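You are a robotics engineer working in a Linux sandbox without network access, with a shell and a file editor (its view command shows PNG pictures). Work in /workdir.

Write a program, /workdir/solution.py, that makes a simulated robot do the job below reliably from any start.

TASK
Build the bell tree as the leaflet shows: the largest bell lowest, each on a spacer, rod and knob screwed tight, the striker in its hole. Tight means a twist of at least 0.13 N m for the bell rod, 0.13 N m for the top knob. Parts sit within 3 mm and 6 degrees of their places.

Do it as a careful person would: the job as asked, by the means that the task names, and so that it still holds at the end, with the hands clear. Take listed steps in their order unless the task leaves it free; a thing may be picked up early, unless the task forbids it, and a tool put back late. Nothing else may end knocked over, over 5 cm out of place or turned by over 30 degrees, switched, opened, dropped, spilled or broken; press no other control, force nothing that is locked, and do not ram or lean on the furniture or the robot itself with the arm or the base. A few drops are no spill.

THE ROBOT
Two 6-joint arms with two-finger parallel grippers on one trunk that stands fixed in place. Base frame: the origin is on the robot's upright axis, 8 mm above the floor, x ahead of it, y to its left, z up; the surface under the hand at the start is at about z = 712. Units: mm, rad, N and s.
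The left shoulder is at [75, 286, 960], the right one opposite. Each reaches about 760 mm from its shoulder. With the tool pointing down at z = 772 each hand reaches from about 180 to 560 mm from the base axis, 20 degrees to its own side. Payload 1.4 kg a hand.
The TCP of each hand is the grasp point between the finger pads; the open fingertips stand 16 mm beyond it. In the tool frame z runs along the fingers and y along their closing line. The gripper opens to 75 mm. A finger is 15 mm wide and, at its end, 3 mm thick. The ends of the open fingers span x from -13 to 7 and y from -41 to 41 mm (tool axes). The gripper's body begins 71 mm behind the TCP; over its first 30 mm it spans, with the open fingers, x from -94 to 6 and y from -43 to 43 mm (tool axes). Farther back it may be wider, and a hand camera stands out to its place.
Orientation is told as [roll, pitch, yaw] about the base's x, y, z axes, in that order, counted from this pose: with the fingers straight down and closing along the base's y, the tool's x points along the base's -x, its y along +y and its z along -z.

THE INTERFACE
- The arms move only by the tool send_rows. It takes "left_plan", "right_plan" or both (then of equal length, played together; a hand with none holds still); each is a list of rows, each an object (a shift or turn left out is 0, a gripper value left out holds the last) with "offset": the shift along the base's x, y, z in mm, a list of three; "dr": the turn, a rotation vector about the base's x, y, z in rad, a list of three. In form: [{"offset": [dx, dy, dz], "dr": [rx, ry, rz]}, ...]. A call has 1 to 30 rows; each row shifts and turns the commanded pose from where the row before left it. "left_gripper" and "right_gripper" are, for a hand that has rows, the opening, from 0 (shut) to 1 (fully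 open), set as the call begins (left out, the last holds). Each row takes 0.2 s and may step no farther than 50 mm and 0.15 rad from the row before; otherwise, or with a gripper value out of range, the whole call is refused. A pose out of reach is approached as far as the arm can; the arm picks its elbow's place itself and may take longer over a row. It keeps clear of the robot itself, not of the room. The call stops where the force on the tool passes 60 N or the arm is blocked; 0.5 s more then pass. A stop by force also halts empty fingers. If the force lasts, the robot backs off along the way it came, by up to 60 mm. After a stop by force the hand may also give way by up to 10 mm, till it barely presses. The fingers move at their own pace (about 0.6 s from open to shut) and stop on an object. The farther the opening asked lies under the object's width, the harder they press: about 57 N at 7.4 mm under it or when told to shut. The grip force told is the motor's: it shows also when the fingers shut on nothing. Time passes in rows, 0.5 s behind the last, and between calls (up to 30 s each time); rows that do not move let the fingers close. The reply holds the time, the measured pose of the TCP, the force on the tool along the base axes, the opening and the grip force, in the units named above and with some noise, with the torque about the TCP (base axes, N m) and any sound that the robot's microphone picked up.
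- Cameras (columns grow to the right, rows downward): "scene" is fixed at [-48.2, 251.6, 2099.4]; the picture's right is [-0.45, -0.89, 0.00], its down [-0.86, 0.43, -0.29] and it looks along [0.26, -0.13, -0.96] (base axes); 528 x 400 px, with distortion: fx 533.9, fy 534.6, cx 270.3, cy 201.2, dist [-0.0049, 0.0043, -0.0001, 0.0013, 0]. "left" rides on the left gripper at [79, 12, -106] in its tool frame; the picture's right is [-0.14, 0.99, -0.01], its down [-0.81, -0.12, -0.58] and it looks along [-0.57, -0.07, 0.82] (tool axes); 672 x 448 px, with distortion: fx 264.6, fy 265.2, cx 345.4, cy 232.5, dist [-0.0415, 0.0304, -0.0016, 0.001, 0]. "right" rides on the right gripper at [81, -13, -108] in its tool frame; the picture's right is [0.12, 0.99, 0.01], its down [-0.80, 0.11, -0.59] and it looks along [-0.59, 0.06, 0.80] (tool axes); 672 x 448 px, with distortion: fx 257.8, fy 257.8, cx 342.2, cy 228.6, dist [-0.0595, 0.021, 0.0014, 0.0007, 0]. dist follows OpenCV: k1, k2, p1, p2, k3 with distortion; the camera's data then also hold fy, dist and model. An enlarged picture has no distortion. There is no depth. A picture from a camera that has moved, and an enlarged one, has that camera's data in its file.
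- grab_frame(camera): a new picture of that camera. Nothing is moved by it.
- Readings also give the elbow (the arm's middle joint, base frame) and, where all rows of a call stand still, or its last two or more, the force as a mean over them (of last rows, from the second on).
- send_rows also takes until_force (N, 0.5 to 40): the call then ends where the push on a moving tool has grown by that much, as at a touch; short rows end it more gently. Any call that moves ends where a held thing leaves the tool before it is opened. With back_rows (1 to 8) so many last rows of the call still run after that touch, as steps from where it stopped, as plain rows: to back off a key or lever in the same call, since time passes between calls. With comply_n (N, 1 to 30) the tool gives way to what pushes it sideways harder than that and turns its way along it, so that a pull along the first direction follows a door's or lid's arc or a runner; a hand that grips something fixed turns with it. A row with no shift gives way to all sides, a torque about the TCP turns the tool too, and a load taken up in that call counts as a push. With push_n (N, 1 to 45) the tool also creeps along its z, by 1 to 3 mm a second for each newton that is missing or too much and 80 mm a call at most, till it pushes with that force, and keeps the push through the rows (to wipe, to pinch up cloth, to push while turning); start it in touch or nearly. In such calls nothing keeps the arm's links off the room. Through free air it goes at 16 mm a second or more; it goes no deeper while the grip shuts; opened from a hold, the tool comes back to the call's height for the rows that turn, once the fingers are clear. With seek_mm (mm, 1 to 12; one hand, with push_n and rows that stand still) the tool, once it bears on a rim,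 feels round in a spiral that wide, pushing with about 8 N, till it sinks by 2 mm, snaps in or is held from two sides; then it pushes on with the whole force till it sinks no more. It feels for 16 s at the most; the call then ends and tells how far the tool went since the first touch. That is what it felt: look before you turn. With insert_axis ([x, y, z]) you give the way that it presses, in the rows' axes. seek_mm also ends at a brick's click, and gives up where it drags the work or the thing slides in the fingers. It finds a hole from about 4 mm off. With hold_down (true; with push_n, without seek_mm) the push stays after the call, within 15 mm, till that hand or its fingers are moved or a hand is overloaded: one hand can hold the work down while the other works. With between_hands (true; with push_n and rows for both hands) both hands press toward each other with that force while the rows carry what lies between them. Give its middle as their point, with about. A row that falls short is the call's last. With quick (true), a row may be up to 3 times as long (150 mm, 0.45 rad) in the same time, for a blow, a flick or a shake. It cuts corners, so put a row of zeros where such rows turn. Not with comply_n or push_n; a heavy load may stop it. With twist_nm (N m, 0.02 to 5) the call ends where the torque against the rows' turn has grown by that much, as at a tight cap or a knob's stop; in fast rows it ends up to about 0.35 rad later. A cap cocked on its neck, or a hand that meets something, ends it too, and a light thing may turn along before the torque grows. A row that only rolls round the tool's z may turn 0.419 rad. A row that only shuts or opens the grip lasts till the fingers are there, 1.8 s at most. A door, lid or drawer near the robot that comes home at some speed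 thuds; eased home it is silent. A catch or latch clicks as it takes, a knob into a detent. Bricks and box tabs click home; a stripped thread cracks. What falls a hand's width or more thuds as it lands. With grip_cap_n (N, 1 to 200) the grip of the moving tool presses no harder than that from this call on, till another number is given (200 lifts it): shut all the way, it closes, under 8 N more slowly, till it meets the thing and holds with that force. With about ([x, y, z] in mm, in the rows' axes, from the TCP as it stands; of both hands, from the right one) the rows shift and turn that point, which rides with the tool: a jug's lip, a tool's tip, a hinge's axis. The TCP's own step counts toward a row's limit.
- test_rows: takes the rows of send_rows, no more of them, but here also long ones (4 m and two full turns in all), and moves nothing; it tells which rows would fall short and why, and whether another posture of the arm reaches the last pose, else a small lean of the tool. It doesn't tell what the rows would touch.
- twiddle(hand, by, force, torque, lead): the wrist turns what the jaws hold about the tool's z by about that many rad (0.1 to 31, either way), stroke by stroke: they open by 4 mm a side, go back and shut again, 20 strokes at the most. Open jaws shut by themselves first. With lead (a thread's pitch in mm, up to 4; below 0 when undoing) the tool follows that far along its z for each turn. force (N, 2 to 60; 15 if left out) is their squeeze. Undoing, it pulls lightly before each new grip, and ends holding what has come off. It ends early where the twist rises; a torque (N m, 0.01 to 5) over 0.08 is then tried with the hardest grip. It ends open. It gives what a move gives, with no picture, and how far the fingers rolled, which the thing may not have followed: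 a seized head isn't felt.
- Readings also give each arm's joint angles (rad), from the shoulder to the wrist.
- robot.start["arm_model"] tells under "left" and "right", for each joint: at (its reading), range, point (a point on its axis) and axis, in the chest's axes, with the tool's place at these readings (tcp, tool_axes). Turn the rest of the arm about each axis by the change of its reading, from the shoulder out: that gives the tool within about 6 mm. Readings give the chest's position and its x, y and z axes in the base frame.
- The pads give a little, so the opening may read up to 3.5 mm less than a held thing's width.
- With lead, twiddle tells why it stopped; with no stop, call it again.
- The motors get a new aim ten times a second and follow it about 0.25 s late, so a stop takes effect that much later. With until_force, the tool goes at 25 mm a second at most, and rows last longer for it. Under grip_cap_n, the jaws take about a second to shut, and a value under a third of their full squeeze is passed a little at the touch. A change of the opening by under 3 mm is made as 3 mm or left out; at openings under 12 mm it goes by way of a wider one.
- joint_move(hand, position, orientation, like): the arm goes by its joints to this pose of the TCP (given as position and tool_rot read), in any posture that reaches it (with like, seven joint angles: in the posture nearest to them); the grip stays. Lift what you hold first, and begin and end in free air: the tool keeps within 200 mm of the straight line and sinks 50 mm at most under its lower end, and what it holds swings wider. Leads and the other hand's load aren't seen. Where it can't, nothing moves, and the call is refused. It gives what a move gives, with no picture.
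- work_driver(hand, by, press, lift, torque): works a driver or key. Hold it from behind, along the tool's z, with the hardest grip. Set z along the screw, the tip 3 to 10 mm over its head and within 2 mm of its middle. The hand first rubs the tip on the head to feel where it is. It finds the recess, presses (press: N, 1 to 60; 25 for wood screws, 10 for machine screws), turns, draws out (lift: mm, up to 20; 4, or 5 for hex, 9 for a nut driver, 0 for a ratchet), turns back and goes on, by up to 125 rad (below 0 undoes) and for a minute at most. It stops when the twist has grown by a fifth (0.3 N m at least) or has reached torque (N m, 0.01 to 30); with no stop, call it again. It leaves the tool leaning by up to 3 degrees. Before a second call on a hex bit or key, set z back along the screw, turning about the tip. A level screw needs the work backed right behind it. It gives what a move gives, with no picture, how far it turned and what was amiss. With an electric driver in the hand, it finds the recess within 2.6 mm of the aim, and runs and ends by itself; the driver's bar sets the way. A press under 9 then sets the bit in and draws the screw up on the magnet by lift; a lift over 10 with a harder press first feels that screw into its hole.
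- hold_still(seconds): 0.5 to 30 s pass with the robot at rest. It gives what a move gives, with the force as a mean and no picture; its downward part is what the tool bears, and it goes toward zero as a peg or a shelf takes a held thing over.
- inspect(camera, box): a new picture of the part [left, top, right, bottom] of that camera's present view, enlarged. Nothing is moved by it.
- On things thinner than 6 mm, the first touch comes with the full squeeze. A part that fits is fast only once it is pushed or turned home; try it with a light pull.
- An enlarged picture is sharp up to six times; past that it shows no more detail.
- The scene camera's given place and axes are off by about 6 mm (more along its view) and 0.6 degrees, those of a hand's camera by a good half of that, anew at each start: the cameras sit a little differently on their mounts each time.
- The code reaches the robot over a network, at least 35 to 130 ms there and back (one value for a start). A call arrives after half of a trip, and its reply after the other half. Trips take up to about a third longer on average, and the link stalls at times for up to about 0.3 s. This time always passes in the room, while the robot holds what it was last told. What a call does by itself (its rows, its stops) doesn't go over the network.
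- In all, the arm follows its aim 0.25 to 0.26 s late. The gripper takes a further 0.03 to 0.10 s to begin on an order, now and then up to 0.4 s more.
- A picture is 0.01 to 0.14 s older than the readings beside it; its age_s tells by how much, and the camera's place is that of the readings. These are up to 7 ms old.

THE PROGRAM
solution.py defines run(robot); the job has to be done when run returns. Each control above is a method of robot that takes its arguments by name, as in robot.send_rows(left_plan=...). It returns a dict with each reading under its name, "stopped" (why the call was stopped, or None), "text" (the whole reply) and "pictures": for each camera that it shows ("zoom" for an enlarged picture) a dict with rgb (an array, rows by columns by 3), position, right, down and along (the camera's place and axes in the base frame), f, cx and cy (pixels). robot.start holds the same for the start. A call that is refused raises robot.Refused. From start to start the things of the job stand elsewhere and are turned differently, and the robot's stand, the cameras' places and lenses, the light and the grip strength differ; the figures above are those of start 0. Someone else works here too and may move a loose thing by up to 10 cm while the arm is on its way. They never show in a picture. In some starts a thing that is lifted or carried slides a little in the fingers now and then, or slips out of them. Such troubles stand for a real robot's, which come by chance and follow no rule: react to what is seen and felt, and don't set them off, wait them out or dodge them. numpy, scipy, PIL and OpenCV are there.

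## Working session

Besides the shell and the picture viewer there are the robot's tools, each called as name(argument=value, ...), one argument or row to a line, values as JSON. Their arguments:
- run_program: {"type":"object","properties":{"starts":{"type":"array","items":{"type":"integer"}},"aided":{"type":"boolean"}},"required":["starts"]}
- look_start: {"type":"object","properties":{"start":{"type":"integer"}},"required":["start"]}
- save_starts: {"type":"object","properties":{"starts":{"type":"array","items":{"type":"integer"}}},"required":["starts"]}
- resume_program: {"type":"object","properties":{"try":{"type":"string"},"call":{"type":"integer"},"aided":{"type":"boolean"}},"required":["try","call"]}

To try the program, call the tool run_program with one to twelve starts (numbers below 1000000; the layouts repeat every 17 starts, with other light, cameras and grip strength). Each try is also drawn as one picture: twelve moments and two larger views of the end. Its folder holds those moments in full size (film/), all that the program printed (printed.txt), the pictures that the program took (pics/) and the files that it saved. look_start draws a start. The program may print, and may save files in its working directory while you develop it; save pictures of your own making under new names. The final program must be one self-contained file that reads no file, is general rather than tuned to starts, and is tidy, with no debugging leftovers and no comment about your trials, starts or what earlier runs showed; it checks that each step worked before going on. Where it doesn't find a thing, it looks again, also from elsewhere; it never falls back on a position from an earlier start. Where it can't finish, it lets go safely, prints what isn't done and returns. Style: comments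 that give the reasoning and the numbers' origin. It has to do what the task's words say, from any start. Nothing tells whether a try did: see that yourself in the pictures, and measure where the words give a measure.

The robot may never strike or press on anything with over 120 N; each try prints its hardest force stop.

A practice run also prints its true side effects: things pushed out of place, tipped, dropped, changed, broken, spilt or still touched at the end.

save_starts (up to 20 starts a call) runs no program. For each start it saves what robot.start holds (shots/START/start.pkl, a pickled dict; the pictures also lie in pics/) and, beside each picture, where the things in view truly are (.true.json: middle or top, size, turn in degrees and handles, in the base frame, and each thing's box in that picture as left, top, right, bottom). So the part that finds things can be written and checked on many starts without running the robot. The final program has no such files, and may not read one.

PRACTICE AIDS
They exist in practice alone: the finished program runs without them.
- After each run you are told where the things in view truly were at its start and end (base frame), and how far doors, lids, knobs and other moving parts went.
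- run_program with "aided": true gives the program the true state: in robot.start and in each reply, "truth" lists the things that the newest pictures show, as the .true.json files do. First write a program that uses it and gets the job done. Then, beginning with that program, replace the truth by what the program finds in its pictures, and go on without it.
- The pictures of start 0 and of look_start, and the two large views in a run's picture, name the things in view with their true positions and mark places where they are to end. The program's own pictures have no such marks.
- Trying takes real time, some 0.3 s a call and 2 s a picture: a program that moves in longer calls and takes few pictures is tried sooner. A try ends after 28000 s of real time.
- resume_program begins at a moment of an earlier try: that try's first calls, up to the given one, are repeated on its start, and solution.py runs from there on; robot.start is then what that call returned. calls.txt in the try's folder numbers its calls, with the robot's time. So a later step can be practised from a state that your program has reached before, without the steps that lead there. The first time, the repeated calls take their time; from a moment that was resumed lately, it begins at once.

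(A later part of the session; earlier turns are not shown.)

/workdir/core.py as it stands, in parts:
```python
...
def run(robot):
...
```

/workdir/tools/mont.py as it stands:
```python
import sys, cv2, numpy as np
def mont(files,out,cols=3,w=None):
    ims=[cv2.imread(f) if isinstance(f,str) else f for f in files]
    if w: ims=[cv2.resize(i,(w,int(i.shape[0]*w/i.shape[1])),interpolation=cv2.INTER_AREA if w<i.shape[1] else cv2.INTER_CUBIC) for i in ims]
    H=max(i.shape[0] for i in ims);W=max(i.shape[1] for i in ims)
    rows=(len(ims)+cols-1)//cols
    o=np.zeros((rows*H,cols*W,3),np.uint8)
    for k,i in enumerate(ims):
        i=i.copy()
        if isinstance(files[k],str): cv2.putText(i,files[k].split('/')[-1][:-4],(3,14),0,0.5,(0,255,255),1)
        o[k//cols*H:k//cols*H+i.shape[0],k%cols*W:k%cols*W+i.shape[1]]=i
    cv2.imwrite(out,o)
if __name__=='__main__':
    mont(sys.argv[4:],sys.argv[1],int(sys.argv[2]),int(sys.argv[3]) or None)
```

View /workdir/runs/057_start148/film.png

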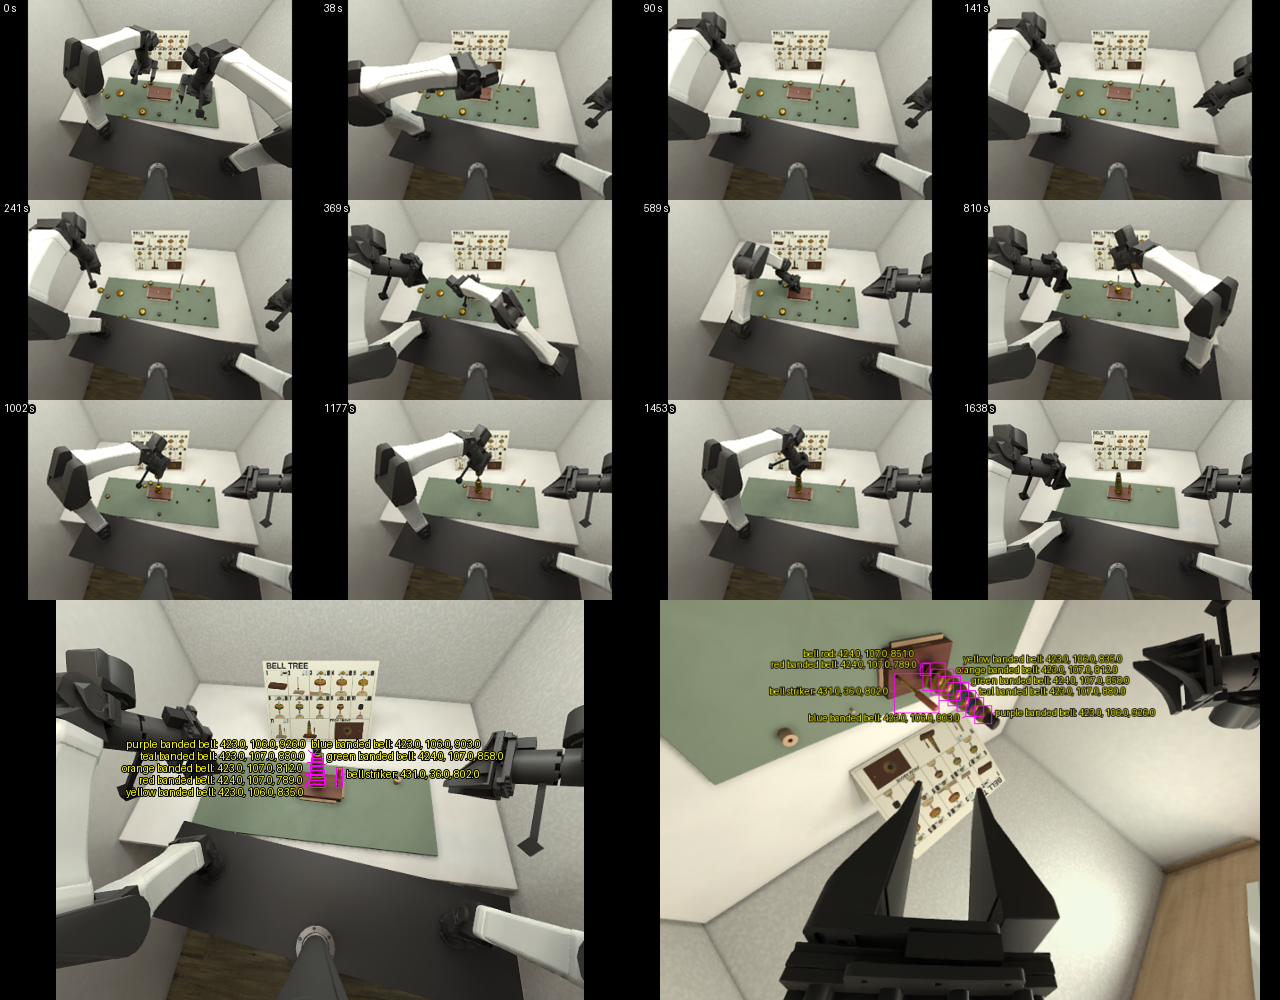

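```bash
cd /workdir && cat > tools/ends.py <<'EOF'
"""montage of the last zoomed pictures that show the tree top, per run"""
import sys,glob,json,cv2,numpy as np
ims=[]
for d in sorted(glob.glob('/workdir/runs/%s_start*'%sys.argv[1])):
    f=sorted(glob.glob(d+'/film/*.png'))[-1]; im=cv2.imread(f); print(d,im.shape)
    zs=sorted(glob.glob(d+'/pics/*_zoom.png'),key=lambda f:int(f.split('/')[-1].split('_')[0]))
    z=cv2.resize(cv2.imread(zs[-1]),(420,280)); cv2.putText(z,d.split('start')[-1],(5,25),0,.8,(0,255,255),2); ims.append(z)
EOF
for s in 148 153 154 156 163 174; do grep -n "seated" runs/057_start$s/printed.txt | tail -1; done
python3 - <<'EOF'
import subprocess,re
fs=[]
for s in (148,153,154,156,163,174):
    l=[l for l in open(f'/workdir/runs/057_start{s}/printed.txt') if 'seated' in l][-1]
    fs.append(f'/workdir/runs/057_start{s}/fit%03d.jpg'%int(l.split(' f')[-1]))
subprocess.run(['python3','tools/mont.py','my/a.png','3','420']+fs)
EOF
```

```text
140:   seated True 0.68 [0.03 2.26 4.64] 0.5 f182
159:   seated True 0.72 [0.21 1.19 1.54] 0.7 f211
138:   seated True 0.66 [1.58 2.36 4.29] 0.4 f162
136:   seated True 0.67 [ 1.95 -0.46  0.86] 0.4 f183
140:   seated True 0.69 [ 0.53  0.43 -0.34] 0.1 f157
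140:   seated True 0.63 [-1.84  2.09 -0.22] 0.4 f160
```

View /workdir/my/a.png

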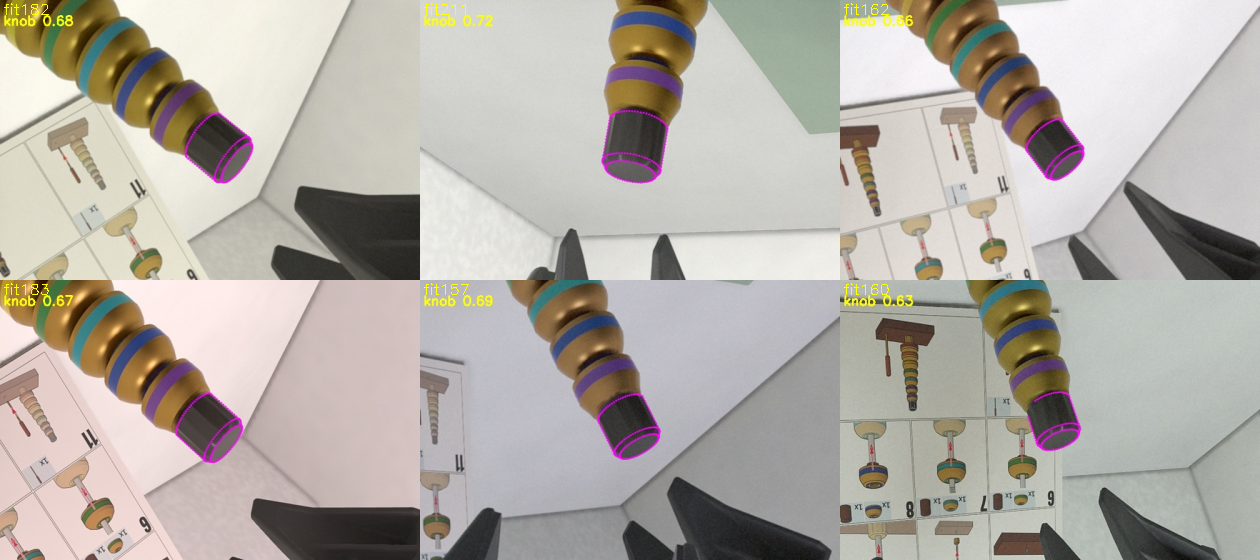

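```bash
cd /workdir && cat src/a_geom.py src/b_view.py src/c_calib.py
```

```text
"""Builds the bell tree: the rod onto its stud, a spacer and a bell seven times over, the knob, then the striker.

The hands lie millimetres and degrees off their readings, and the bores leave about half a millimetre. So the arms
first calibrate themselves from their own pictures, the parts are found by fitting their outlines to close-ups, and
each is lined up with its target in pictures from both hands that show the two together. Each step is checked, by
the fingers' opening, the twist or a picture; one that fails is tried again after a fresh look at the table.
"""

import collections
import contextlib
import functools
import itertools

import cv2
import numpy as np
from scipy import ndimage, sparse
from scipy.optimize import least_squares
from scipy.spatial.distance import cdist
from scipy.spatial.transform import Rotation

UP = np.array([0.0, 0.0, 1.0])
HANDS = ("left", "right")


class Trouble(Exception):
    """A step did not work; the text tells what was seen or felt."""


class OutOfReach(Trouble):
    """An arm could not take a pose; it has touched nothing."""


# ------------------------------------------------------------------ geometry
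# Poses are 4 x 4 matrices, lengths mm, angles rad.

def unit(v):
    v = np.asarray(v, float)
    return v / np.maximum(np.linalg.norm(v, axis=-1, keepdims=True), 1e-12)


def norm(v):
    return np.linalg.norm(v, axis=-1)


def angle(a, b):
    return np.arccos(np.clip(np.sum(unit(a) * unit(b), axis=-1), -1, 1))


def turn(vector):
    return Rotation.from_rotvec(vector).as_matrix()


def turn_vector(matrix):
    return Rotation.from_matrix(matrix).as_rotvec()


def turn_onto(a, b):
    """The least turn that takes direction a to direction b."""
    return turn(unit(np.cross(a, b) + [1e-9, 0, 0]) * angle(a, b))


def pose(rotation=np.eye(3), place=(0, 0, 0)):
    shape = np.broadcast_shapes(np.shape(rotation)[:-2], np.shape(place)[:-1])
    result = np.zeros(shape + (4, 4))
    result[..., :3, :3], result[..., :3, 3], result[..., 3, 3] = rotation, place, 1
    return result


def shifted(frame, by):
    return pose(place=by) @ frame


def turned(frame, vector, about):
    rotation = turn(vector)
    return pose(rotation, about - rotation @ about) @ frame


def apply(frame, points):
    points = np.asarray(points, float)
    if points.ndim == 1:
        return frame[..., :3, :3] @ points + frame[..., :3, 3]
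    return points @ np.swapaxes(frame[..., :3, :3], -1, -2) + frame[..., None, :3, 3]


def straight(start, end, step, step_angle=0.1):
    """Poses on the straight way from start (left out) to end."""
    shift = end[:3, 3] - start[:3, 3]
    spin = turn_vector(end[:3, :3] @ start[:3, :3].T)
    count = int(max(1, np.ceil(norm(shift) / step), np.ceil(norm(spin) / step_angle)))
    share = np.arange(1, count + 1)[:, None] / count
    return pose(turn(share * spin) @ start[:3, :3], start[:3, 3] + share * shift)


inverse = np.linalg.inv


# ---------------------------------------------------------------- kinematics
# Link lengths and joint ranges are those of robot.start["arm_model"]. The six angles here are: swing about the
# upright, shoulder, elbow, wrist pitch, wrist side tilt (0 in the middle) and roll.

ARM_FOOT = {"left": np.array([60.0, 300.0, 960.0]), "right": np.array([60.0, -300.0, 960.0])}
SHOULDER_OUT, UPPER_ARM, FOREARM, ELBOW_CRANK, WRIST_LINK = 20.0, 264.0, 252.25, 0.2402, 74.0
WRIST_TO_TCP = np.array([44.0, 0.0, 166.3])
JOINT_RANGE = np.array([[-2.5, -1.53, 0.45, -1.535, -1.3, -2.059], [2.5, 2.05, 3.05, 1.535, 1.3, 2.059]])


def forward(hand, q):
    """Tool pose, and each joint's point and axis, for joint angles q[..., 6]."""
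    q = np.asarray(q, float)
    zero = np.zeros_like(q[..., 0])
    out = np.stack([np.cos(q[..., 0]), np.sin(q[..., 0]), zero], -1)
    side = np.cross(UP, out)

    def leaning(by):
        return np.sin(by)[..., None] * out + np.cos(by)[..., None] * UP

    shoulder = ARM_FOOT[hand] + SHOULDER_OUT * out
    elbow = shoulder + UPPER_ARM * leaning(q[..., 1])
    pitch = elbow + FOREARM * leaning(q[..., 1] + q[..., 2] - ELBOW_CRANK)
    link = leaning(q[..., 1] + q[..., 2] + q[..., 3])
    wrist = pitch + WRIST_LINK * link
    across = np.cross(side, link)
    tilt, roll = q[..., 4, None], q[..., 5, None]
    z = np.cos(tilt) * link - np.sin(tilt) * side
    x = np.cos(roll) * across + np.sin(roll) * np.cross(z, across)
    rotation = np.stack([x, np.cross(z, x), z], -1)
    points = np.stack([shoulder - SHOULDER_OUT * out, shoulder, elbow, pitch, wrist, wrist], -2)
    axes = np.stack([0 * out + UP, side, side, side, across, z], -2)
    return pose(rotation, wrist + rotation @ WRIST_TO_TCP), points, axes


def joint_angles(hand, tool):
    """Joint angles (elbow up) for tool poses; out of reach the elbow comes out straight, which is out of range."""
    rotation = tool[..., :3, :3]
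    x, z = rotation[..., 0], rotation[..., 2]
    wrist = tool[..., :3, 3] - rotation @ WRIST_TO_TCP - ARM_FOOT[hand]
    out = unit(wrist * [1, 1, 0])
    side = np.cross(UP, out)
    lean = np.arctan2(np.sum(z * out, -1), z[..., 2]) % (2 * np.pi)
    r = norm(wrist[..., :2]) - SHOULDER_OUT - WRIST_LINK * np.sin(lean)
    h = wrist[..., 2] - WRIST_LINK * np.cos(lean)
    bend = np.arccos(np.clip((r * r + h * h - UPPER_ARM ** 2 - FOREARM ** 2) / (2 * UPPER_ARM * FOREARM), -1, 1))
    shoulder = np.arctan2(r, h) - np.arctan2(FOREARM * np.sin(bend), UPPER_ARM + FOREARM * np.cos(bend))
    across = np.cos(lean)[..., None] * out - np.sin(lean)[..., None] * UP
    return np.stack([np.arctan2(out[..., 1], out[..., 0]), shoulder, bend + ELBOW_CRANK,
                     lean - shoulder - bend - ELBOW_CRANK, -np.arcsin(np.clip(np.sum(z * side, -1), -1, 1)),
                     np.arctan2(np.sum(x * np.cross(z, across), -1), np.sum(x * across, -1))], -1)


def joint_room(q):
    """How far the joint nearest to an end of its range is from it."""
    return np.minimum(q - JOINT_RANGE[0], JOINT_RANGE[1] - q).min(-1)


# The gripper in tool axes, from the task's figures and as the other hand's camera sees it. A finger is a wedge;
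# each row is z, the x of its back and its thickness there. Its front, toward the camera, is straight at x = 7.
FINGER_SECTIONS = [(16, -4, 3), (0, -20, 5), (-12, -32, 7.5), (-38, -64, 17), (-52, -96, 20), (-71, -96, 20)]
FINGER_FRONT = 7.0


def box_corners(*spans):
    return np.array(list(itertools.product(*spans)), float)


def gripper_pieces(opening):
    """Corners of convex pieces that make up the fingers, the gripper's body and the wrist."""
    pieces = [np.vstack([box_corners((FINGER_FRONT, back), side * (opening / 2 + np.array([0, thick])), [z])
                         for z, back, thick in pair])
              for side in (-1, 1) for pair in zip(FINGER_SECTIONS, FINGER_SECTIONS[1:])]
    return pieces + [box_corners((-94, 7), (-46, 46), (-82, -58)), box_corners((-92, -13), (-31, 31), (-195, -82))]


# ------------------------------------------------------------------ pictures

class View:
    """A picture with its lens data and the pose of its camera (x right, y down, z along the view)."""

    def __init__(self, picture):
        self.rgb = np.asarray(picture["rgb"])
        self.focal = np.array([picture["f"], picture.get("fy", picture["f"])], float)
        self.centre = np.array([picture["cx"], picture["cy"]]) - 0.5      # these count from the first pixel's corner
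        self.dist = np.array(picture.get("dist", np.zeros(5)), float)
        self.size = np.array(self.rgb.shape[1::-1])
        axes = np.column_stack([picture["right"], picture["down"], picture["along"]])
        self.frame = pose(Rotation.from_matrix(axes).as_matrix(), picture["position"])
        # Filled in by the arm that took the picture:
        self.hand = self.joints = self.play = self.tool = self.opening = None

    @property
    def place(self):
        return self.frame[:3, 3]

    def tones(self):
        """The colours with the dark ones spread out, so that black and brown parts show their edges too."""
        return 16 * np.sqrt(self.rgb.astype(np.float32) + 10)

    def noise(self):
        """The slope of the tones that the camera's grain alone seldom reaches."""
        return 0.25 + 3 * np.median(norm(np.diff(cv2.GaussianBlur(self.tones, (0, 0), 1.3)[::4], axis=1)))

    def local(self, points):
        return (np.asarray(points, float) - self.place) @ self.frame[:3, :3]

    def project(self, points):
        local = self.local(points)
        depth = np.maximum(local[..., 2], 1e-3)
        x, y = local[..., 0] / depth, local[..., 1] / depth
        # The lens polynomial only holds within the picture; far outside it must not fold points back in.
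        x, y = np.clip(x, -3, 3), np.clip(y, -3, 3)
        r2 = np.minimum(x * x + y * y, 4)
        k1, k2, p1, p2, k3 = self.dist
        gain = 1 + r2 * (k1 + r2 * (k2 + r2 * k3))
        return self.centre + self.focal * np.stack([x * gain + 2 * p1 * x * y + p2 * (r2 + 2 * x * x),
                                                    y * gain + p1 * (r2 + 2 * y * y) + 2 * p2 * x * y], -1)

    def sights(self, pixels):
        """Lines of sight in the camera's axes, scaled to depth 1."""
        matrix = np.array([[self.focal[0], 0, self.centre[0]], [0, self.focal[1], self.centre[1]], [0, 0, 1]])
        flat = cv2.undistortPointsIter(np.asarray(pixels, float).reshape(-1, 1, 2), matrix, self.dist, None, None,
                                       (cv2.TERM_CRITERIA_COUNT, 20, 0)).reshape(-1, 2)
        return np.column_stack([flat, np.ones(len(flat))])

    def rays(self, pixels):
        return unit(self.sights(pixels) @ self.frame[:3, :3].T)

    def inside(self, pixels, border=0):
        return np.all((pixels >= border) & (pixels <= self.size - 1 - border), axis=-1)

    def pixels_per_mm(self, point):
        return self.focal[0] / np.maximum(self.local(point)[..., 2], 1)


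def sample(image, pixels):
    """Image values at pixels[rows, columns, 2], interpolated."""
    return cv2.remap(image, np.asarray(pixels, np.float32), None, cv2.INTER_LINEAR, borderMode=cv2.BORDER_REPLICATE)


def nearest_to_lines(starts, directions, groups=None):
    """For each group of lines, the point nearest to them all."""
    groups = np.zeros(len(starts), int) if groups is None else groups
    across = np.eye(3) - directions[:, :, None] * directions[:, None, :]
    matrix, target = np.zeros((groups.max() + 1, 3, 3)), np.zeros((groups.max() + 1, 3, 1))
    np.add.at(matrix, groups, across)
    np.add.at(target, groups, across @ starts[:, :, None])
    return np.linalg.solve(matrix + 1e-9 * np.eye(3), target)[:, :, 0]


# ---------------------------------------------------------- self-calibration
# The readings come from the motors. The links stand off them by an offset in each joint, by a sag under the
# hand's weight and by the play of the swing joint, and the camera sits a little off its told place. All that is
# found anew at each start, from the fingertips in the hand's own camera and from pictures of the table.

FINGER_END = np.array([6.3, 1.6, 14.8])     # middle of a finger's last 1.5 mm as its camera sees it; y from the pad
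HAND_WEIGHT_AT = np.array([-38.0, 0.0, -120.0])
SWING_PLAY = 0.0025
# Expected size of: 6 offsets, 4 sags (at a lever of 300 mm), the play, 3 turns of the camera on its bracket,
# 2 tilts and 3 shifts of the arm's foot.
ERROR_MEAN = np.r_[np.radians([0, 0, 0, 0, 0, 0, -0.35, -0.05, -1.0, -1.8, -0.12, 0, 0, 0, 0, 0]), 0, 0, 0]
ERROR_SPREAD = np.r_[np.radians([2, 1, 1, 4, 3, 4, 0.2, 0.25, 0.6, 1.5, 0.04, 0.25, 0.25, 0.25, 1.2, 1.2]), 3, 3, 3]
JOINT_SCATTER = np.radians([0.05, 0.04, 0.05, 0.06, 0.08, 0.08])


class ArmModel:
    """Turns poses as they are read into true ones, and back."""

    def __init__(self, hand, start):
        told = start["arm_model"][hand]
        tool = pose(Rotation.from_matrix(np.transpose(told["tool_axes"])).as_matrix(),
                    np.add(told["tcp"], ARM_FOOT[hand] * UP))
        self.hand = hand
        self.told_mount = inverse(tool) @ View(start["pictures"][hand]).frame
        self.mount_shift = np.zeros(3)
        self.errors = ERROR_MEAN.copy()

    def mount(self, errors=None):
        """The camera in tool axes. It turns about the fingertips, since those were measured directly."""
        errors = self.errors if errors is None else errors
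        return turned(shifted(self.told_mount, self.mount_shift), errors[11:14], FINGER_END * [1, 0, 1])

    def joint_error(self, q, play, errors=None):
        errors = self.errors if errors is None else errors
        tool, points, axes = forward(self.hand, q)
        lever = np.cross(axes, apply(tool, HAND_WEIGHT_AT)[..., None, :] - points)[..., 2] / 300
        slack = np.multiply.outer(play, np.eye(6)[0]) + np.tanh(lever / 0.02) * [0, 0, 0, 1, 1, 1]
        return errors[:6] + lever * np.r_[0, errors[6:10], errors[9]] + slack * errors[10]

    def foot(self, errors=None):
        errors = self.errors if errors is None else errors
        return turned(pose(place=errors[16:]), np.r_[errors[14:16], 0], ARM_FOOT[self.hand])

    def true_pose(self, q, play=0.0, errors=None):
        """Where the tool is when the joints read q. play is -1 or 1 after a swing one way or the other."""
        return self.foot(errors) @ forward(self.hand, q + self.joint_error(q, play, errors))[0]

    def read_joints(self, true):
        """What the joints read when the tool truly has this pose."""
        q = joint_angles(self.hand, inverse(self.foot()) @ true)
        return q - self.joint_error(q - self.joint_error(q, 0.0), 0.0)

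    def register(self, view, play):
        """Give a new picture the true poses of its camera and tool."""
        view.hand, view.play = self.hand, play
        view.joints = joint_angles(self.hand, view.frame @ inverse(self.told_mount))
        self.correct(view)

    def correct(self, view, scatter=0.0):
        view.tool = self.true_pose(view.joints + scatter, view.play)
        view.frame = view.tool @ self.mount()

    def fit_mount(self, sightings):
        """Shift the camera so that its lines of sight meet the fingertips; gives the worst miss."""
        tips, sights = map(np.array, zip(*sightings))
        rays = unit(sights @ self.told_mount[:3, :3].T)
        place = nearest_to_lines(tips, rays)[0]
        self.mount_shift = place - self.told_mount[:3, 3]
        return norm(np.cross(tips - place, rays)).max()


def finger_end(side, opening):
    return FINGER_END * [1, side, 1] + [0, side * opening / 2, 0]


def find_finger_end(view, side):
    """Line of sight to a fingertip: the black finger rises from the picture's lower edge against a light ground."""
    expected = apply(view.tool, finger_end(side, view.opening))
    pixel, scale = view.project(expected), view.pixels_per_mm(expected)
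    across = unit(view.project(expected + view.tool[:3, 1]) - pixel)
    offsets = np.stack(np.meshgrid(*map(np.arange, view.size)), -1) - pixel
    sideways, outward = offsets @ across / scale, offsets @ [across[1], -across[0]] / scale
    window = (np.abs(sideways) < 10) & (np.abs(outward + 2) < 13)
    grey = cv2.GaussianBlur(view.rgb.astype(np.float32).mean(2), (0, 0), 0.8)
    black, ground = np.percentile(grey[window], [1, 60])
    labels, count = ndimage.label(ndimage.binary_opening(window & (grey < 0.8 * black + 0.2 * ground), iterations=3))
    if count == 0 or black > 0.6 * ground:
        return None
    core = labels == 1 + np.bincount(labels.ravel())[1:].argmax()
    finger = ndimage.binary_dilation(core, iterations=int(1.5 * scale), mask=grey < 0.5 * (black + ground))
    end = np.sort(outward[finger])[-8:].mean()
    weight = np.clip((outward[finger] - end + 1.5) * scale + 0.5, 0, 1)
    return view.sights(pixel + np.average(offsets[finger], axis=0, weights=weight))[0]


def gripper_mask(view, margin=1.5):
    """Where the camera sees its own gripper."""
    mask = np.zeros(view.size[::-1], np.uint8)
    for piece in gripper_pieces(view.opening):
        pixels = np.clip(view.project(apply(view.tool, piece)), -2e4, 2e4)
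        cv2.fillConvexPoly(mask, cv2.convexHull(np.round(pixels).astype(np.int32)), 1)
    reach = int(round(margin * view.pixels_per_mm(view.tool[:3, 3])))
    return cv2.dilate(mask, cv2.getStructuringElement(cv2.MORPH_ELLIPSE, (2 * reach + 1,) * 2)) > 0


def feature_tracks(views):
    """Spots that are seen in several pictures: arrays of picture number, spot number and line of sight."""
    sift = cv2.SIFT_create(600, contrastThreshold=0.015, enable_precise_upscale=True)
    sights, looks = [], []
    for view in views:
        free = (~gripper_mask(view, 8)).astype(np.uint8)
        spots, look = sift.detectAndCompute(cv2.cvtColor(view.rgb, cv2.COLOR_RGB2GRAY), free)
        sights.append(view.sights([spot.pt for spot in spots]) if spots else np.zeros((0, 3)))
        looks.append(np.sqrt(look / look.sum(1, keepdims=True)) if spots else np.zeros((0, 128)))
    first = np.cumsum([0] + [len(s) for s in sights])
    links = []
    for i, j in itertools.combinations([k for k in range(len(views)) if len(sights[k]) > 20], 2):
        unlike = 1 - looks[i] @ looks[j].T
        partner, two = unlike.argmin(1), np.partition(unlike, 1, axis=1)
        mine = np.nonzero((unlike.argmin(0)[partner] == np.arange(len(partner))) & (two[:, 0] < 0.55 * two[:, 1]))[0]
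        if len(mine) < 18:
            continue
        _, fits = cv2.findEssentialMat(sights[i][mine, :2], sights[j][partner[mine], :2], np.eye(3),
                                       cv2.USAC_MAGSAC, 0.999, 1 / views[i].focal[0])
        if fits is not None and np.count_nonzero(fits) >= 16:
            links += [(two[k, 0], first[i] + k, first[j] + partner[k]) for k in mine[fits.ravel() > 0]]
    # Join the best links first, and never two spots of one picture: the leaflet repeats its drawings.
    picture = np.repeat(np.arange(len(views)), np.diff(first))
    groups = [{int(p): k} for k, p in enumerate(picture)]
    for _, a, b in sorted(links):
        if not groups[a].keys() & groups[b].keys():
            joined = {**groups[a], **groups[b]}
            for k in joined.values():
                groups[k] = joined
    keep = np.array([len(group) >= 4 for group in groups], bool)
    if keep.sum() < 300:
        raise Trouble("the pictures share too few spots to calibrate the arms")
    spot = np.unique(np.array([min(group.values()) for group in groups])[keep], return_inverse=True)[1]
    return picture[keep], spot, np.vstack(sights)[keep]


def calibrate(models, views):
    """Bundle adjustment of both arms' errors; gives the spots' places, and as columns the changes of the errors
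    that the pictures leave open."""
    picture, spot, sight = feature_tracks(views)
    count, size = len(views), len(ERROR_MEAN)
    joints, play = np.array([v.joints for v in views]), np.array([v.play for v in views])
    side = np.array([HANDS.index(v.hand) for v in views])
    focal = np.array([v.focal[0] for v in views])[picture]
    mean = np.r_[ERROR_MEAN, ERROR_MEAN, np.zeros(6 * count)]
    spread = np.r_[ERROR_SPREAD, ERROR_SPREAD, np.tile(JOINT_SCATTER, count)]

    def cameras(state):
        values, frames = mean + spread * state, np.zeros((count, 4, 4))
        for k, hand in enumerate(HANDS):
            own, errors = side == k, values[k * size:(k + 1) * size]
            q = joints[own] + values[2 * size:].reshape(-1, 6)[own]
            frames[own] = models[hand].true_pose(q, play[own], errors) @ models[hand].mount(errors)
        return frames

    def blocks(values, column, columns):
        return sparse.bsr_matrix((values, column, np.arange(len(column) + 1)),
                                 shape=(len(column) * values.shape[1], columns * values.shape[2])).tocsr()

    state = np.zeros(len(mean))
    frames = cameras(state)
    points = nearest_to_lines(frames[picture, :3, 3], unit((frames[picture, :3, :3] @ sight[..., None])[..., 0]), spot)
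    # Misses start at some 20 pixels (4 degrees); what counts as a mismatch is narrowed down from there.
    for tolerance in (30, 30, 20, 10, 6, 4, 3, 2, 1.5, 1, 1, 0.7, 0.7, 0.7):
        slope = np.zeros((6 * count, len(state)))
        for k in range(len(state)):
            moved = cameras(state + 1e-3 * (np.arange(len(state)) == k))
            slope[:, k] = 1e3 * np.hstack([moved[:, :3, 3] - frames[:, :3, 3], turn_vector(
                moved[:, :3, :3] @ np.swapaxes(frames[:, :3, :3], 1, 2))]).ravel()
        to_local = np.swapaxes(frames[picture, :3, :3], 1, 2)
        reach = points[spot] - frames[picture, :3, 3]
        local = (to_local @ reach[..., None])[..., 0]
        depth = np.maximum(local[:, 2:], 100)
        flat = local[:, :2] / depth
        miss = focal[:, None] * (flat - sight[:, :2])
        weight = (local[:, 2] > 100) / np.sqrt(tolerance ** 2 + 2 * norm(miss) ** 2)
        by_point = (to_local[:, :2] - flat[..., None] * to_local[:, 2:]) * (weight * focal / depth[:, 0])[:, None, None]
        by_camera = blocks(np.concatenate([-by_point, np.cross(by_point, reach[:, None])], 2), picture, count)
        stiffness = np.tile(1e-6 * np.eye(3), (len(points), 1, 1))
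        np.add.at(stiffness, spot, np.swapaxes(by_point, 1, 2) @ by_point)
        give = blocks(inverse(stiffness), np.arange(len(points)), len(points))
        by_point, pull = blocks(by_point, spot, len(points)), (miss * weight[:, None]).ravel()
        coupling = (by_camera.T @ by_point).toarray()
        reduced = (by_camera.T @ by_camera).toarray() - coupling @ (give @ coupling.T)
        gradient = by_camera.T @ pull - coupling @ (give @ (by_point.T @ pull))
        doubt = inverse(slope.T @ reduced @ slope + np.eye(len(state)))
        step = -doubt @ (slope.T @ gradient + state)
        points -= (give @ (by_point.T @ pull + coupling.T @ (slope @ step))).reshape(-1, 3)
        state += step
        frames = cameras(state)
    values = mean + spread * state
    for k, hand in enumerate(HANDS):
        models[hand].errors = values[k * size:(k + 1) * size]
    for view, scatter in zip(views, values[2 * size:].reshape(-1, 6)):
        models[view.hand].correct(view, scatter)
    good = norm(miss) < 1
    if np.bincount(side[picture[good]], minlength=2).min() < 200:
        raise Trouble("the pictures do not agree well enough to calibrate the arms")
    leeway = spread[:2 * size, None] * np.linalg.cholesky(doubt[:2 * size, :2 * size])
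    return points[np.bincount(spot[good], minlength=len(points)) >= 5], leeway
```

```bash
cd /workdir && cat src/d_shape.py; sed -n 1,38p src/e_survey.py
```

```text
# --------------------------------------------------------- the parts' shapes
# All parts are turned parts. Their outlines were measured in enlarged pictures; a whole set is some percent
# larger or smaller, and that scale is measured anew.

CRISP, THREAD, VAGUE = 0.05, 0.12, 0.4      # how far an edge strays from its circle; vague are fluted and rounded ones
PLAIN, UNSEEN = 0.0, -1.0                   # a corner that shows only as an outline, and one that never shows


class Shape:
    """Rows of radius, height and kind of edge, running outward along the foot, up the side and in along the top."""

    RIM, STEP = 12.0, 0.1       # margin and cell of the table of distances

    def __init__(self, name, *outline):
        rows = np.array(outline, float)
        self.name, self.outline, self.roughness = name, rows[:, :2], rows[:, 2]
        self.radius, self.height = self.outline.max(0)
        mirrored = np.where(self.outline[:, :1] > 0, self.outline, self.outline - [self.RIM, 0])
        solid = np.zeros(np.int32((self.outline.max(0)[::-1] + 2 * self.RIM) / self.STEP), np.uint8)
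        cv2.fillPoly(solid, [np.int32(np.round((mirrored + self.RIM) / self.STEP))], 1)
        self.distances = self.STEP * (cv2.distanceTransform(1 - solid, cv2.DIST_L2, 5)
                                      - cv2.distanceTransform(solid, cv2.DIST_L2, 5))

    def distance(self, radius, height):
        row, column = (height + self.RIM) / self.STEP + 0.5, (radius + self.RIM) / self.STEP + 0.5
        i, j = np.clip(row, 0, len(self.distances) - 1), np.minimum(column, self.distances.shape[1] - 1)
        return self.distances[i.astype(int), j.astype(int)] + self.STEP * np.hypot(row - i, column - j)

    def edges(self, eye_radius, eye_height):
        """Rows of point, tangent and roughness for the creases and outlines seen from an eye on the x side."""
        step = np.roll(self.outline, -1, 0) - self.outline
        normal = unit(step)[:, ::-1] * [1, -1]
        sway = normal[:, 0] * eye_radius + 1e-9
        steady = np.sum(normal * ([0, eye_height] - self.outline), 1)     # a face shows where sway cos + steady > 0
        rows = []
        for k, ((r, h), rough) in enumerate(zip(self.outline, self.roughness)):
            if rough == UNSEEN:
                continue
            around = np.linspace(0, 2 * np.pi, int(18 * np.sqrt(r)), endpoint=False)
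            below, above = (sway[i] * np.cos(around) + steady[i] > 0 for i in (k - 1, k))
            rows += [(r * np.cos(a), r * np.sin(a), h, -np.sin(a), np.cos(a), 0, max(rough, CRISP))
                     for a in around[(below | above) if rough else (below != above)]]
            if abs(steady[k]) < abs(sway[k]) and r + step[k, 0] / 2 > 0:
                count = int(np.ceil(norm(step[k]) / 1.5))
                rough = max(CRISP, min(rough, np.roll(self.roughness, -1)[k]))
                for a in np.array([-1, 1]) * np.arccos(-steady[k] / sway[k]):
                    spread = np.array([[np.cos(a), np.sin(a), 0], UP])
                    rows += [(*(self.outline[k] + share * step[k]) @ spread, *unit(step[k]) @ spread, rough)
                             for share in (np.arange(count) + 0.5) / count]
        return np.array(rows)


def bell_shape(colour, r):
    """Skirt with a coloured band, shoulder, flat top with a coloured ring, chamfered bore."""
    return Shape(colour + " bell", (r - 2, 0, CRISP), (r, 0, CRISP), (r + 0.1, 2.8, CRISP), (r + 0.1, 8.85, CRISP),
                 (r - 2, 13.8, PLAIN), (10.96, 19, CRISP), (8.43, 19, CRISP), (5.62, 19, CRISP), (4.63, 17.8, CRISP),
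                 (4.63, 15.7, CRISP), (5.62, 14.5, CRISP), (10, 14.5, PLAIN), (r - 2, 8.5, PLAIN))


BELLS = [bell_shape(colour, 29 - 2 * k) for k, colour in enumerate("red orange yellow green teal blue purple".split())]
SPACER = Shape("spacer", (4.52, 1.03, CRISP), (5.5, 0, CRISP), (7.8, 0, CRISP), (7.8, 19.35, CRISP),
               (5.5, 19.35, CRISP), (4.52, 18.32, CRISP))
KNOB = Shape("knob", (0, 14, PLAIN), (4.2, 14, PLAIN), (4.2, 1.2, CRISP), (5.4, 0, CRISP), (12.8, 0, VAGUE),
             (12.8, 19.3, VAGUE), (11.04, 22, CRISP), (0, 22, PLAIN))
ROD = Shape("rod", (0, 0, PLAIN), (12.8, 0, VAGUE), (12.8, 19.3, VAGUE), (11.04, 22, CRISP), (3.98, 22, CRISP),
            (3.98, 191, CRISP), (3.93, 199.7, THREAD), (2.97, 201.5, CRISP), (0, 201.5, PLAIN))
STUD = Shape("stud", (0, 0, PLAIN), (3.97, 0, THREAD), (3.97, 8.7, THREAD), (2.97, 10.5, CRISP), (0, 10.5, PLAIN))
STRIKER = Shape("striker", (0, 0, PLAIN), (2.95, 0, CRISP), (2.95, 85, CRISP), (6, 85, CRISP), (7, 86, CRISP),
                (7, 137, CRISP), (5, 140, CRISP), (0, 140, PLAIN))
HOLDER = Shape("striker's holder", (4.5, 0, PLAIN), (12.8, 0, THREAD), (12.8, 21.8, THREAD), (4.5, 21.8, THREAD))
# The wood around the striker's hole, drawn as a flat plate of which only the inner rim shows.
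HOLE = Shape("striker's hole", (3.85, 0, UNSEEN), (9, 0, UNSEEN), (9, 1, UNSEEN), (3.85, 1, VAGUE))
PARTS = collections.Counter([*BELLS, *[SPACER] * len(BELLS), KNOB, ROD, HOLDER, STRIKER])


class Thing:
    """A shape somewhere: the middle of its foot and its axis."""

    def __init__(self, shape, foot, axis, scale):
        self.shape, self.foot, self.axis, self.scale = shape, np.array(foot, float), unit(axis), scale
        self.match = 0.0        # the share of its edges that its last pictures showed
        self.doubt = None       # the covariance of the place found in them

    @property
    def radius(self):
        return self.scale * self.shape.radius

    @property
    def height(self):
        return self.scale * self.shape.height

    @property
    def middle(self):
        return self.foot + self.height / 2 * self.axis

    @property
    def top(self):
        return self.foot + self.height * self.axis

    @property
    def lying(self):
        return abs(self.axis[2]) < 0.6

    @property
    def slender(self):
        return self.shape in (ROD, STRIKER)

    @property
    def upward(self):
        """The way off the face on which it rests."""
        return UP if self.lying else np.sign(self.axis[2]) * self.axis

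    def width(self, closing=(0, 1, 0)):
        """Its size between fingers that close along this line; the rod is gripped by its shaft."""
        if abs(self.axis @ closing) > 0.7:
            return self.height
        return 8 * self.scale if self.shape is ROD else 2 * self.radius

    def same_as(self, other):
        return self.shape is other.shape and norm(self.middle - other.middle) < 10

    def at(self, level):
        return self.foot + level * self.axis

    def upright(self, foot):
        return Thing(self.shape, foot, UP, self.scale)

    def lowest(self, direction):
        along = self.axis @ direction
        across = np.sqrt(max(1 - along ** 2, 0))
        return self.foot @ direction + self.scale * (self.shape.outline @ [-across, along]).min()

    def carried(self, frame):
        return Thing(self.shape, apply(frame, self.foot), frame[:3, :3] @ self.axis, self.scale)

    def distance(self, points):
        offset = (points - self.foot) / self.scale
        height = offset @ self.axis
        radius = np.sqrt(np.maximum(np.einsum("...i,...i", offset, offset) - height * height, 0))
        return self.scale * self.shape.distance(radius, height)

    def edges(self, view, others=()):
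        """Points on the edges that a picture should show, with their normals in the picture and their roughness."""
        eye = (view.place - self.foot) / self.scale
        across = unit(np.cross(self.axis, eye) + 1e-9)
        axes = np.array([np.cross(across, self.axis), across, self.axis])
        rows = self.shape.edges(*(axes @ eye)[::2])
        points, tangents = self.foot + self.scale * rows[:, :3] @ axes, rows[:, 3:6] @ axes
        pixels = view.project(points)
        normals = unit(view.project(points + 0.1 * tangents) - pixels)[:, ::-1] * [1, -1]
        toward, far = unit(view.place - points)[:, None], norm(view.place - points)[:, None]
        sight = points[:, None] + toward * np.geomspace(0.5, 70, 60)[:, None]
        shown = view.inside(pixels, 4) & (self.distance(sight).min(1) > -0.16)
        for other in others:
            if getattr(other, "hand", None) != view.hand:
                shown &= other.distance(sight).min(1) > 0.6
        near_hand = view.place - toward * np.minimum(np.arange(40, 170, 2.5), far - 2)[..., None]
        shown &= ~within_gripper((near_hand - view.tool[:3, 3]) @ view.tool[:3, :3], view.opening).any(1)
        return points[shown], normals[shown], rows[shown, 6]


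def within_gripper(points, opening):
    """Whether points in tool axes lie in a finger, with a little to spare, or in the gripper's body."""
    x, y, z = points[..., 0], np.abs(points[..., 1]) - opening / 2, points[..., 2]
    levels, backs, thicknesses = np.array(FINGER_SECTIONS[::-1], float).T
    flank = (x < FINGER_FRONT + 1) & (x > np.interp(z, levels, backs) - 1) & (z < levels[-1] + 1)
    return flank & (((y > -0.2) & (y < np.interp(z, levels, thicknesses) + 1.5)) | (z < -56))


# ------------------------------------------------ fitting shapes to pictures

DIRECTIONS = 12


@functools.lru_cache(6)
def edge_map(view, factor):
    """For each of some directions, how surely an edge runs there, in a picture reduced by this factor."""
    small = cv2.GaussianBlur(cv2.resize(view.tones, None, fx=factor, fy=factor, interpolation=cv2.INTER_AREA),
                             (0, 0), 0.6)
    gx, gy = (cv2.Scharr(small, cv2.CV_32F, *order, scale=1 / 32) for order in ((1, 0), (0, 1)))
    cos2, sin2 = np.mean(gx * gx - gy * gy, 2), np.mean(2 * gx * gy, 2)
    power = np.hypot(cos2, sin2) + 1e-9
    ridge = (power / cv2.dilate(power, np.ones((3, 3)))) * power / (power + 12 * np.median(power) + 1)
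    layers = [ridge * np.maximum((cos2 * np.cos(a) + sin2 * np.sin(a)) / power, 0) ** 5
              for a in 2 * np.pi * np.arange(DIRECTIONS) / DIRECTIONS]
    return np.array([cv2.GaussianBlur(cv2.dilate(np.float32(layer), np.ones((3, 3))), (0, 0), 0.7) for layer in layers])


def search(guesses, views, middle, reach, rise, others=(), grain=0.5):
    """Shift each guess by up to reach sideways and rise up or down to where its edges suit best. Best first.
    With one picture the shifts go across the line of sight only."""
    step = max(1.5 * grain, reach / 16)
    shifts = np.stack(np.meshgrid(*[step * np.arange(-(span // step), span // step + 1)
                                    for span in (reach, reach, rise * (len(views) > 1))]), -1).reshape(-1, 3)
    if len(views) == 1:
        shifts = shifts @ turn_onto(views[0].place - middle, UP)
    slack = np.ones((2 * int(step / grain / 2 + 0.3) + 1,) * 2)
    maps = []
    for view in views:
        factor = np.clip(np.round(56 / (grain * view.pixels_per_mm(middle))), 4, 56) / 56
        layers = edge_map(view, factor)
        moves = np.int32(np.round(factor * (view.project(middle + shifts) - view.project(middle))))
        window = np.abs(moves).max()
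        maps.append((factor, np.pad(layers, [(0, 0)] + [(window, window + 1)] * 2), 2 * window + 1, moves + window))
    found = []
    for guess in guesses:
        total, count = np.zeros(len(shifts)), 30       # the 30 keep a guess with few edges from winning by chance
        for view, (factor, layers, size, moves) in zip(views, maps):
            points, normals, _ = guess.edges(view, others)
            pixels = np.int32((view.project(points) + 0.5) * factor)
            direction = np.int32(np.round(np.arctan2(normals[:, 1], normals[:, 0]) / np.pi * DIRECTIONS)) % DIRECTIONS
            score = np.zeros((size, size), np.float32)
            for (u, v), d in zip(pixels, direction):
                score += layers[d, v:v + size, u:u + size]
            total += (0.3 * score + 0.7 * cv2.dilate(score, slack))[moves[:, 1], moves[:, 0]]
            count += len(points)
        found.append(guess.carried(pose(place=shifts[total.argmax()])))
        found[-1].match = total.max() / count
    return sorted(found, key=lambda thing: -thing.match)


def edge_offsets(view, pixels, normals, reach):
    """For each pixel, how far along its normal the nearest clear edge lies, and how clear it is (0 to 1)."""
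    span = int(np.ceil(2 * reach.max())) + 3
    along = np.arange(-span, span + 1)
    lines = pixels[:, None] + along[:, None] * normals[:, None]
    aside = 1.5 * normals[:, None, ::-1] * [1, -1]
    tones = np.array([sample(view.tones, lines + k * aside) for k in (-2, -1, 0, 1, 2)])
    slope = norm(ndimage.gaussian_filter1d(tones.mean(0), 1.1, axis=1, order=1, mode="nearest"))
    askew = norm(ndimage.gaussian_filter1d(tones[3:].mean(0) - tones[:2].mean(0), 1.1, axis=1)) / 4.5
    before, here, after = slope[:, :-2], slope[:, 1:-1], slope[:, 2:]
    clear = (here >= before) * (here > after) * here ** 4 / (here ** 4 + view.noise ** 4 + (2 * askew[:, 1:-1]) ** 4)
    rows = np.arange(len(pixels))
    best = (clear * here ** 0.3 * np.exp(-0.5 * (along[1:-1] / reach[:, None]) ** 2)).argmax(1)
    before, here, after = before[rows, best], here[rows, best], after[rows, best]
    fine = np.clip(0.5 * (after - before) / (2 * here - before - after + 1e-6), -0.5, 0.5)
    return along[1:-1][best] + fine, clear[rows, best]


VIEW_SCATTER = 0.7      # mm by which a picture may be off against the next, after the calibration


def refine(thing, views, expected, spreads, others=(), pivot=None):
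    """Fit a thing's edges to the pictures. spreads tell how far it may be from `expected`: sideways and in
    height (both at the pivot, a height along its axis), in tilt and in scale."""
    pivot = thing.height / 2 if pivot is None else pivot
    scatter = VIEW_SCATTER if len(views) > 1 else 1e-3
    spreads = np.r_[np.array(spreads, float)[[0, 0, 1, 2, 2, 2, 3]], [scatter] * 2 * len(views)]
    drifts, centre = np.zeros((len(views), 2)), thing.foot + pivot * thing.axis
    for k, view in enumerate(views if len(views) > 1 else ()):
        alone = centre + search([thing], [view], centre, 3, 0, others)[0].foot - thing.foot
        drifts[k] = (view.project(alone) - view.project(centre)) / view.pixels_per_mm(centre)
    for slack in (0.8, 0.6, 0.4, 0.25, 0.15, 0.1, 0.05):
        centre = thing.foot + pivot * thing.axis
        state = np.r_[centre - expected.foot - pivot * expected.axis, np.cross(expected.axis, thing.axis),
                      thing.scale / expected.scale - 1, drifts.ravel()]
        matrix, pull, hits = np.diag(spreads ** -2.0), -state / spreads ** 2, [np.zeros(10)]
        for k, view in enumerate(views):
            points, normals, rough = thing.edges(view, others)
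            if len(points) < 8:
                continue
            pixels, size = view.project(points), view.pixels_per_mm(points)
            tolerance = (slack + 1.5 * rough) * size + 0.6
            miss, clear = edge_offsets(view, pixels + drifts[k] * size[:, None], normals, tolerance)
            by_shift = np.stack([np.sum((view.project(points + 0.01 * e) - pixels) * normals, 1) / 0.01
                                 for e in np.eye(3)], 1)
            slopes = np.zeros((len(points), len(state)))
            slopes[:, :7] = np.column_stack([by_shift, np.cross(points - centre, by_shift),
                                             np.sum((points - centre) * by_shift, 1)])
            slopes[:, 7 + 2 * k:9 + 2 * k] = normals * size[:, None]
            hits.append(clear / (1 + (miss / tolerance) ** 4))
            # Neighbouring points share their errors: a picture counts as 40 measurements at the most.
            weight = hits[-1] * min(0.3, 40 / len(points)) / (rough * size + 0.25) ** 2
            matrix += slopes.T @ (weight[:, None] * slopes)
            pull += slopes.T @ (weight * miss)
        step = np.linalg.solve(matrix, pull)
        axis, growth = turn(step[3:6]) @ thing.axis, 1 + step[6]
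        thing = Thing(thing.shape, centre + step[:3] - pivot * growth * axis, axis, thing.scale * growth)
        thing.match, thing.doubt = np.concatenate(hits).mean(), inverse(matrix)[:3, :3]
        drifts += step[7:].reshape(-1, 2)
    return thing


GOOD_MATCH = 0.55       # share of a shape's edges that has to show; a wrong shape or place gets up to about 0.4
FAIR_MATCH = 0.47       # enough where the place is known to a few millimetres
SURE_MATCH = 0.74       # beyond what a shape gets that is only partly right


def ring_of_axes(slope, count):
    around = 2 * np.pi * np.arange(count) / count
    return [np.array([np.sin(slope) * np.cos(a), np.sin(slope) * np.sin(a), np.cos(slope)]) for a in around]


def other_ways_to_lie(shape):
    """A bell leans on the mat's edge or lies on its back; the rest lie on their sides or stand on their heads."""
    if shape in BELLS:
        return ring_of_axes(0.2, 7) + ring_of_axes(0.4, 13) + ring_of_axes(0.6, 18) + [-UP] + ring_of_axes(2.88, 8)
    level = ring_of_axes(np.pi / 2, 32)
    return {SPACER: level[:16], KNOB: level + [-UP], HOLDER: []}.get(shape, ring_of_axes(np.pi / 2, 64))


def right_colour(thing, views):
    """Knob, holder, the rod's foot and a lying spacer are much alike in their edges. Against the mat or the table,
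    the logarithm of red over blue is about 0.1 for the black knob, 0.6 for wood and 1.2 for brass."""
    spots = thing.at(10) + box_corners(*[range(-4, 5, 2)] * 3)
    ratios = [(np.median(sample(view.rgb, view.project(spots)[None]), (0, 1)) + 4) / (np.median(view.rgb, (0, 1)) + 4)
              for view in views]
    limits = {KNOB: (-9, 0.3), HOLDER: (0.25, 0.9), ROD: (0.7, 9), SPACER: (0.25 if thing.lying else -9, 9)}
    low, high = limits.get(thing.shape, (-9, 9))
    return low < np.mean(np.log(ratios) @ [1, 0, -1]) < high


def identify(middle, radius, views, shapes, scale, scale_spread, others=()):
    """The shape and pose that suit the close-ups of a lump best, if any does."""
    shapes = [shape for shape in shapes if views and radius - 7 < shape.radius < radius + 14]
    best = None
    # A standing striker is found by its holder, a fallen one by its handle.
    for axes in (lambda shape: [UP] * (shape is not STRIKER), other_ways_to_lie):
        guesses = [Thing(shape, middle - (100 if shape is STRIKER else 10) * axis, axis, scale)
                   for shape in shapes for axis in axes(shape)]
        for guess in search(guesses, views, middle, 15, 20, others)[:4] if guesses else ():
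            thing = refine(guess, views, guess, (5, 5, 0.2, scale_spread), others, (middle - guess.foot) @ guess.axis)
            if (best is None or thing.match > best.match) and right_colour(thing, views):
                best = thing
        if best is not None and best.shape in BELLS and 0.35 < best.match < SURE_MATCH:
            # All bells have the same top, which alone gives a fair match: try every size under it.
            sizes = [Thing(shape, best.foot, best.axis, best.scale) for shape in BELLS]
            best = max((refine(size, views, size, (5, 5, 0.2, scale_spread), others) for size in sizes),
                       key=lambda fit: fit.match)
        if best is not None and best.match > SURE_MATCH:
            break
    return best if best is not None and best.match > GOOD_MATCH else None


def best_fit(thing, views, reach, lean, pivot, others=()):
    """Search around a thing's expected pose, then refine the most promising finds. It may be off by up to reach
    at the pivot (a height on its axis), and by about `lean` in its direction."""
    centre = thing.at(pivot)
    # Directions are tried in steps that move its ends by about a millimetre.
    step = max(1.2 / max(thing.height / 2, thing.radius), lean / 2.5)
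    axes = [UP] + [axis for k in range(1, int(1.5 * lean / step) + 1) for axis in ring_of_axes(k * step, 6 * k)]
    axes = np.array(axes) @ turn_onto(UP, thing.axis).T
    depths = [0] if len(views) > 1 else [0, -3, 3]      # one picture tells the depth only by size
    guesses = [Thing(thing.shape, centre + depth * unit(centre - views[0].place) - pivot * axis, axis, thing.scale)
               for axis in axes for depth in depths]
    spread = max(2, reach / 4)
    fits = [refine(guess, views, thing, (spread, spread, lean, 1e-4), others, pivot)
            for guess in search(guesses, views, centre, reach, min(reach, 6), others)[:2]]
    return max(fits, key=lambda fit: fit.match)


# ----------------------------------------------------------------- obstacles

class Slab:
    """A block: the pose of its top's middle (y along its length), its half sizes and its depth under the top."""

    def __init__(self, frame, half, depth=100.0):
        self.frame, self.half, self.depth = frame, np.array(half, float), depth

    @classmethod
    def spanning(cls, xs, ys, zs):
        return cls(pose(place=(np.mean(xs), np.mean(ys), zs[1])), (np.ptp(xs) / 2, np.ptp(ys) / 2), np.ptp(zs))

    @property
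    def top(self):
        return self.frame[2, 3]

    def local(self, points):
        return (points - self.frame[:3, 3]) @ self.frame[:3, :3]

    def beyond(self, points):
        """How far points lie outside the rectangle, seen from above (below 0 within it)."""
        return (np.abs(self.local(points)[..., :2]) - self.half).max(-1)

    def distance(self, points):
        from_middle = np.abs(self.local(points) + UP * self.depth / 2)
        x, y, z = np.moveaxis(from_middle - np.r_[self.half, self.depth / 2], -1, 0)
        outside = np.sqrt(np.maximum(x, 0) ** 2 + np.maximum(y, 0) ** 2 + np.maximum(z, 0) ** 2)
        return outside + np.minimum(np.maximum(np.maximum(x, y), z), 0)


# The robot's own beam under its shoulders, as its cameras show it; on it stand the arms' feet and a mast.
BEAM = Slab.spanning((-100, 162), (-425, 425), (797, 865))
ON_BEAM = [Slab.spanning((-75, -5), (-35, 35), (865, 2000)),
           *(Slab(pose(place=foot), (42, 42)) for foot in ARM_FOOT.values())]
```

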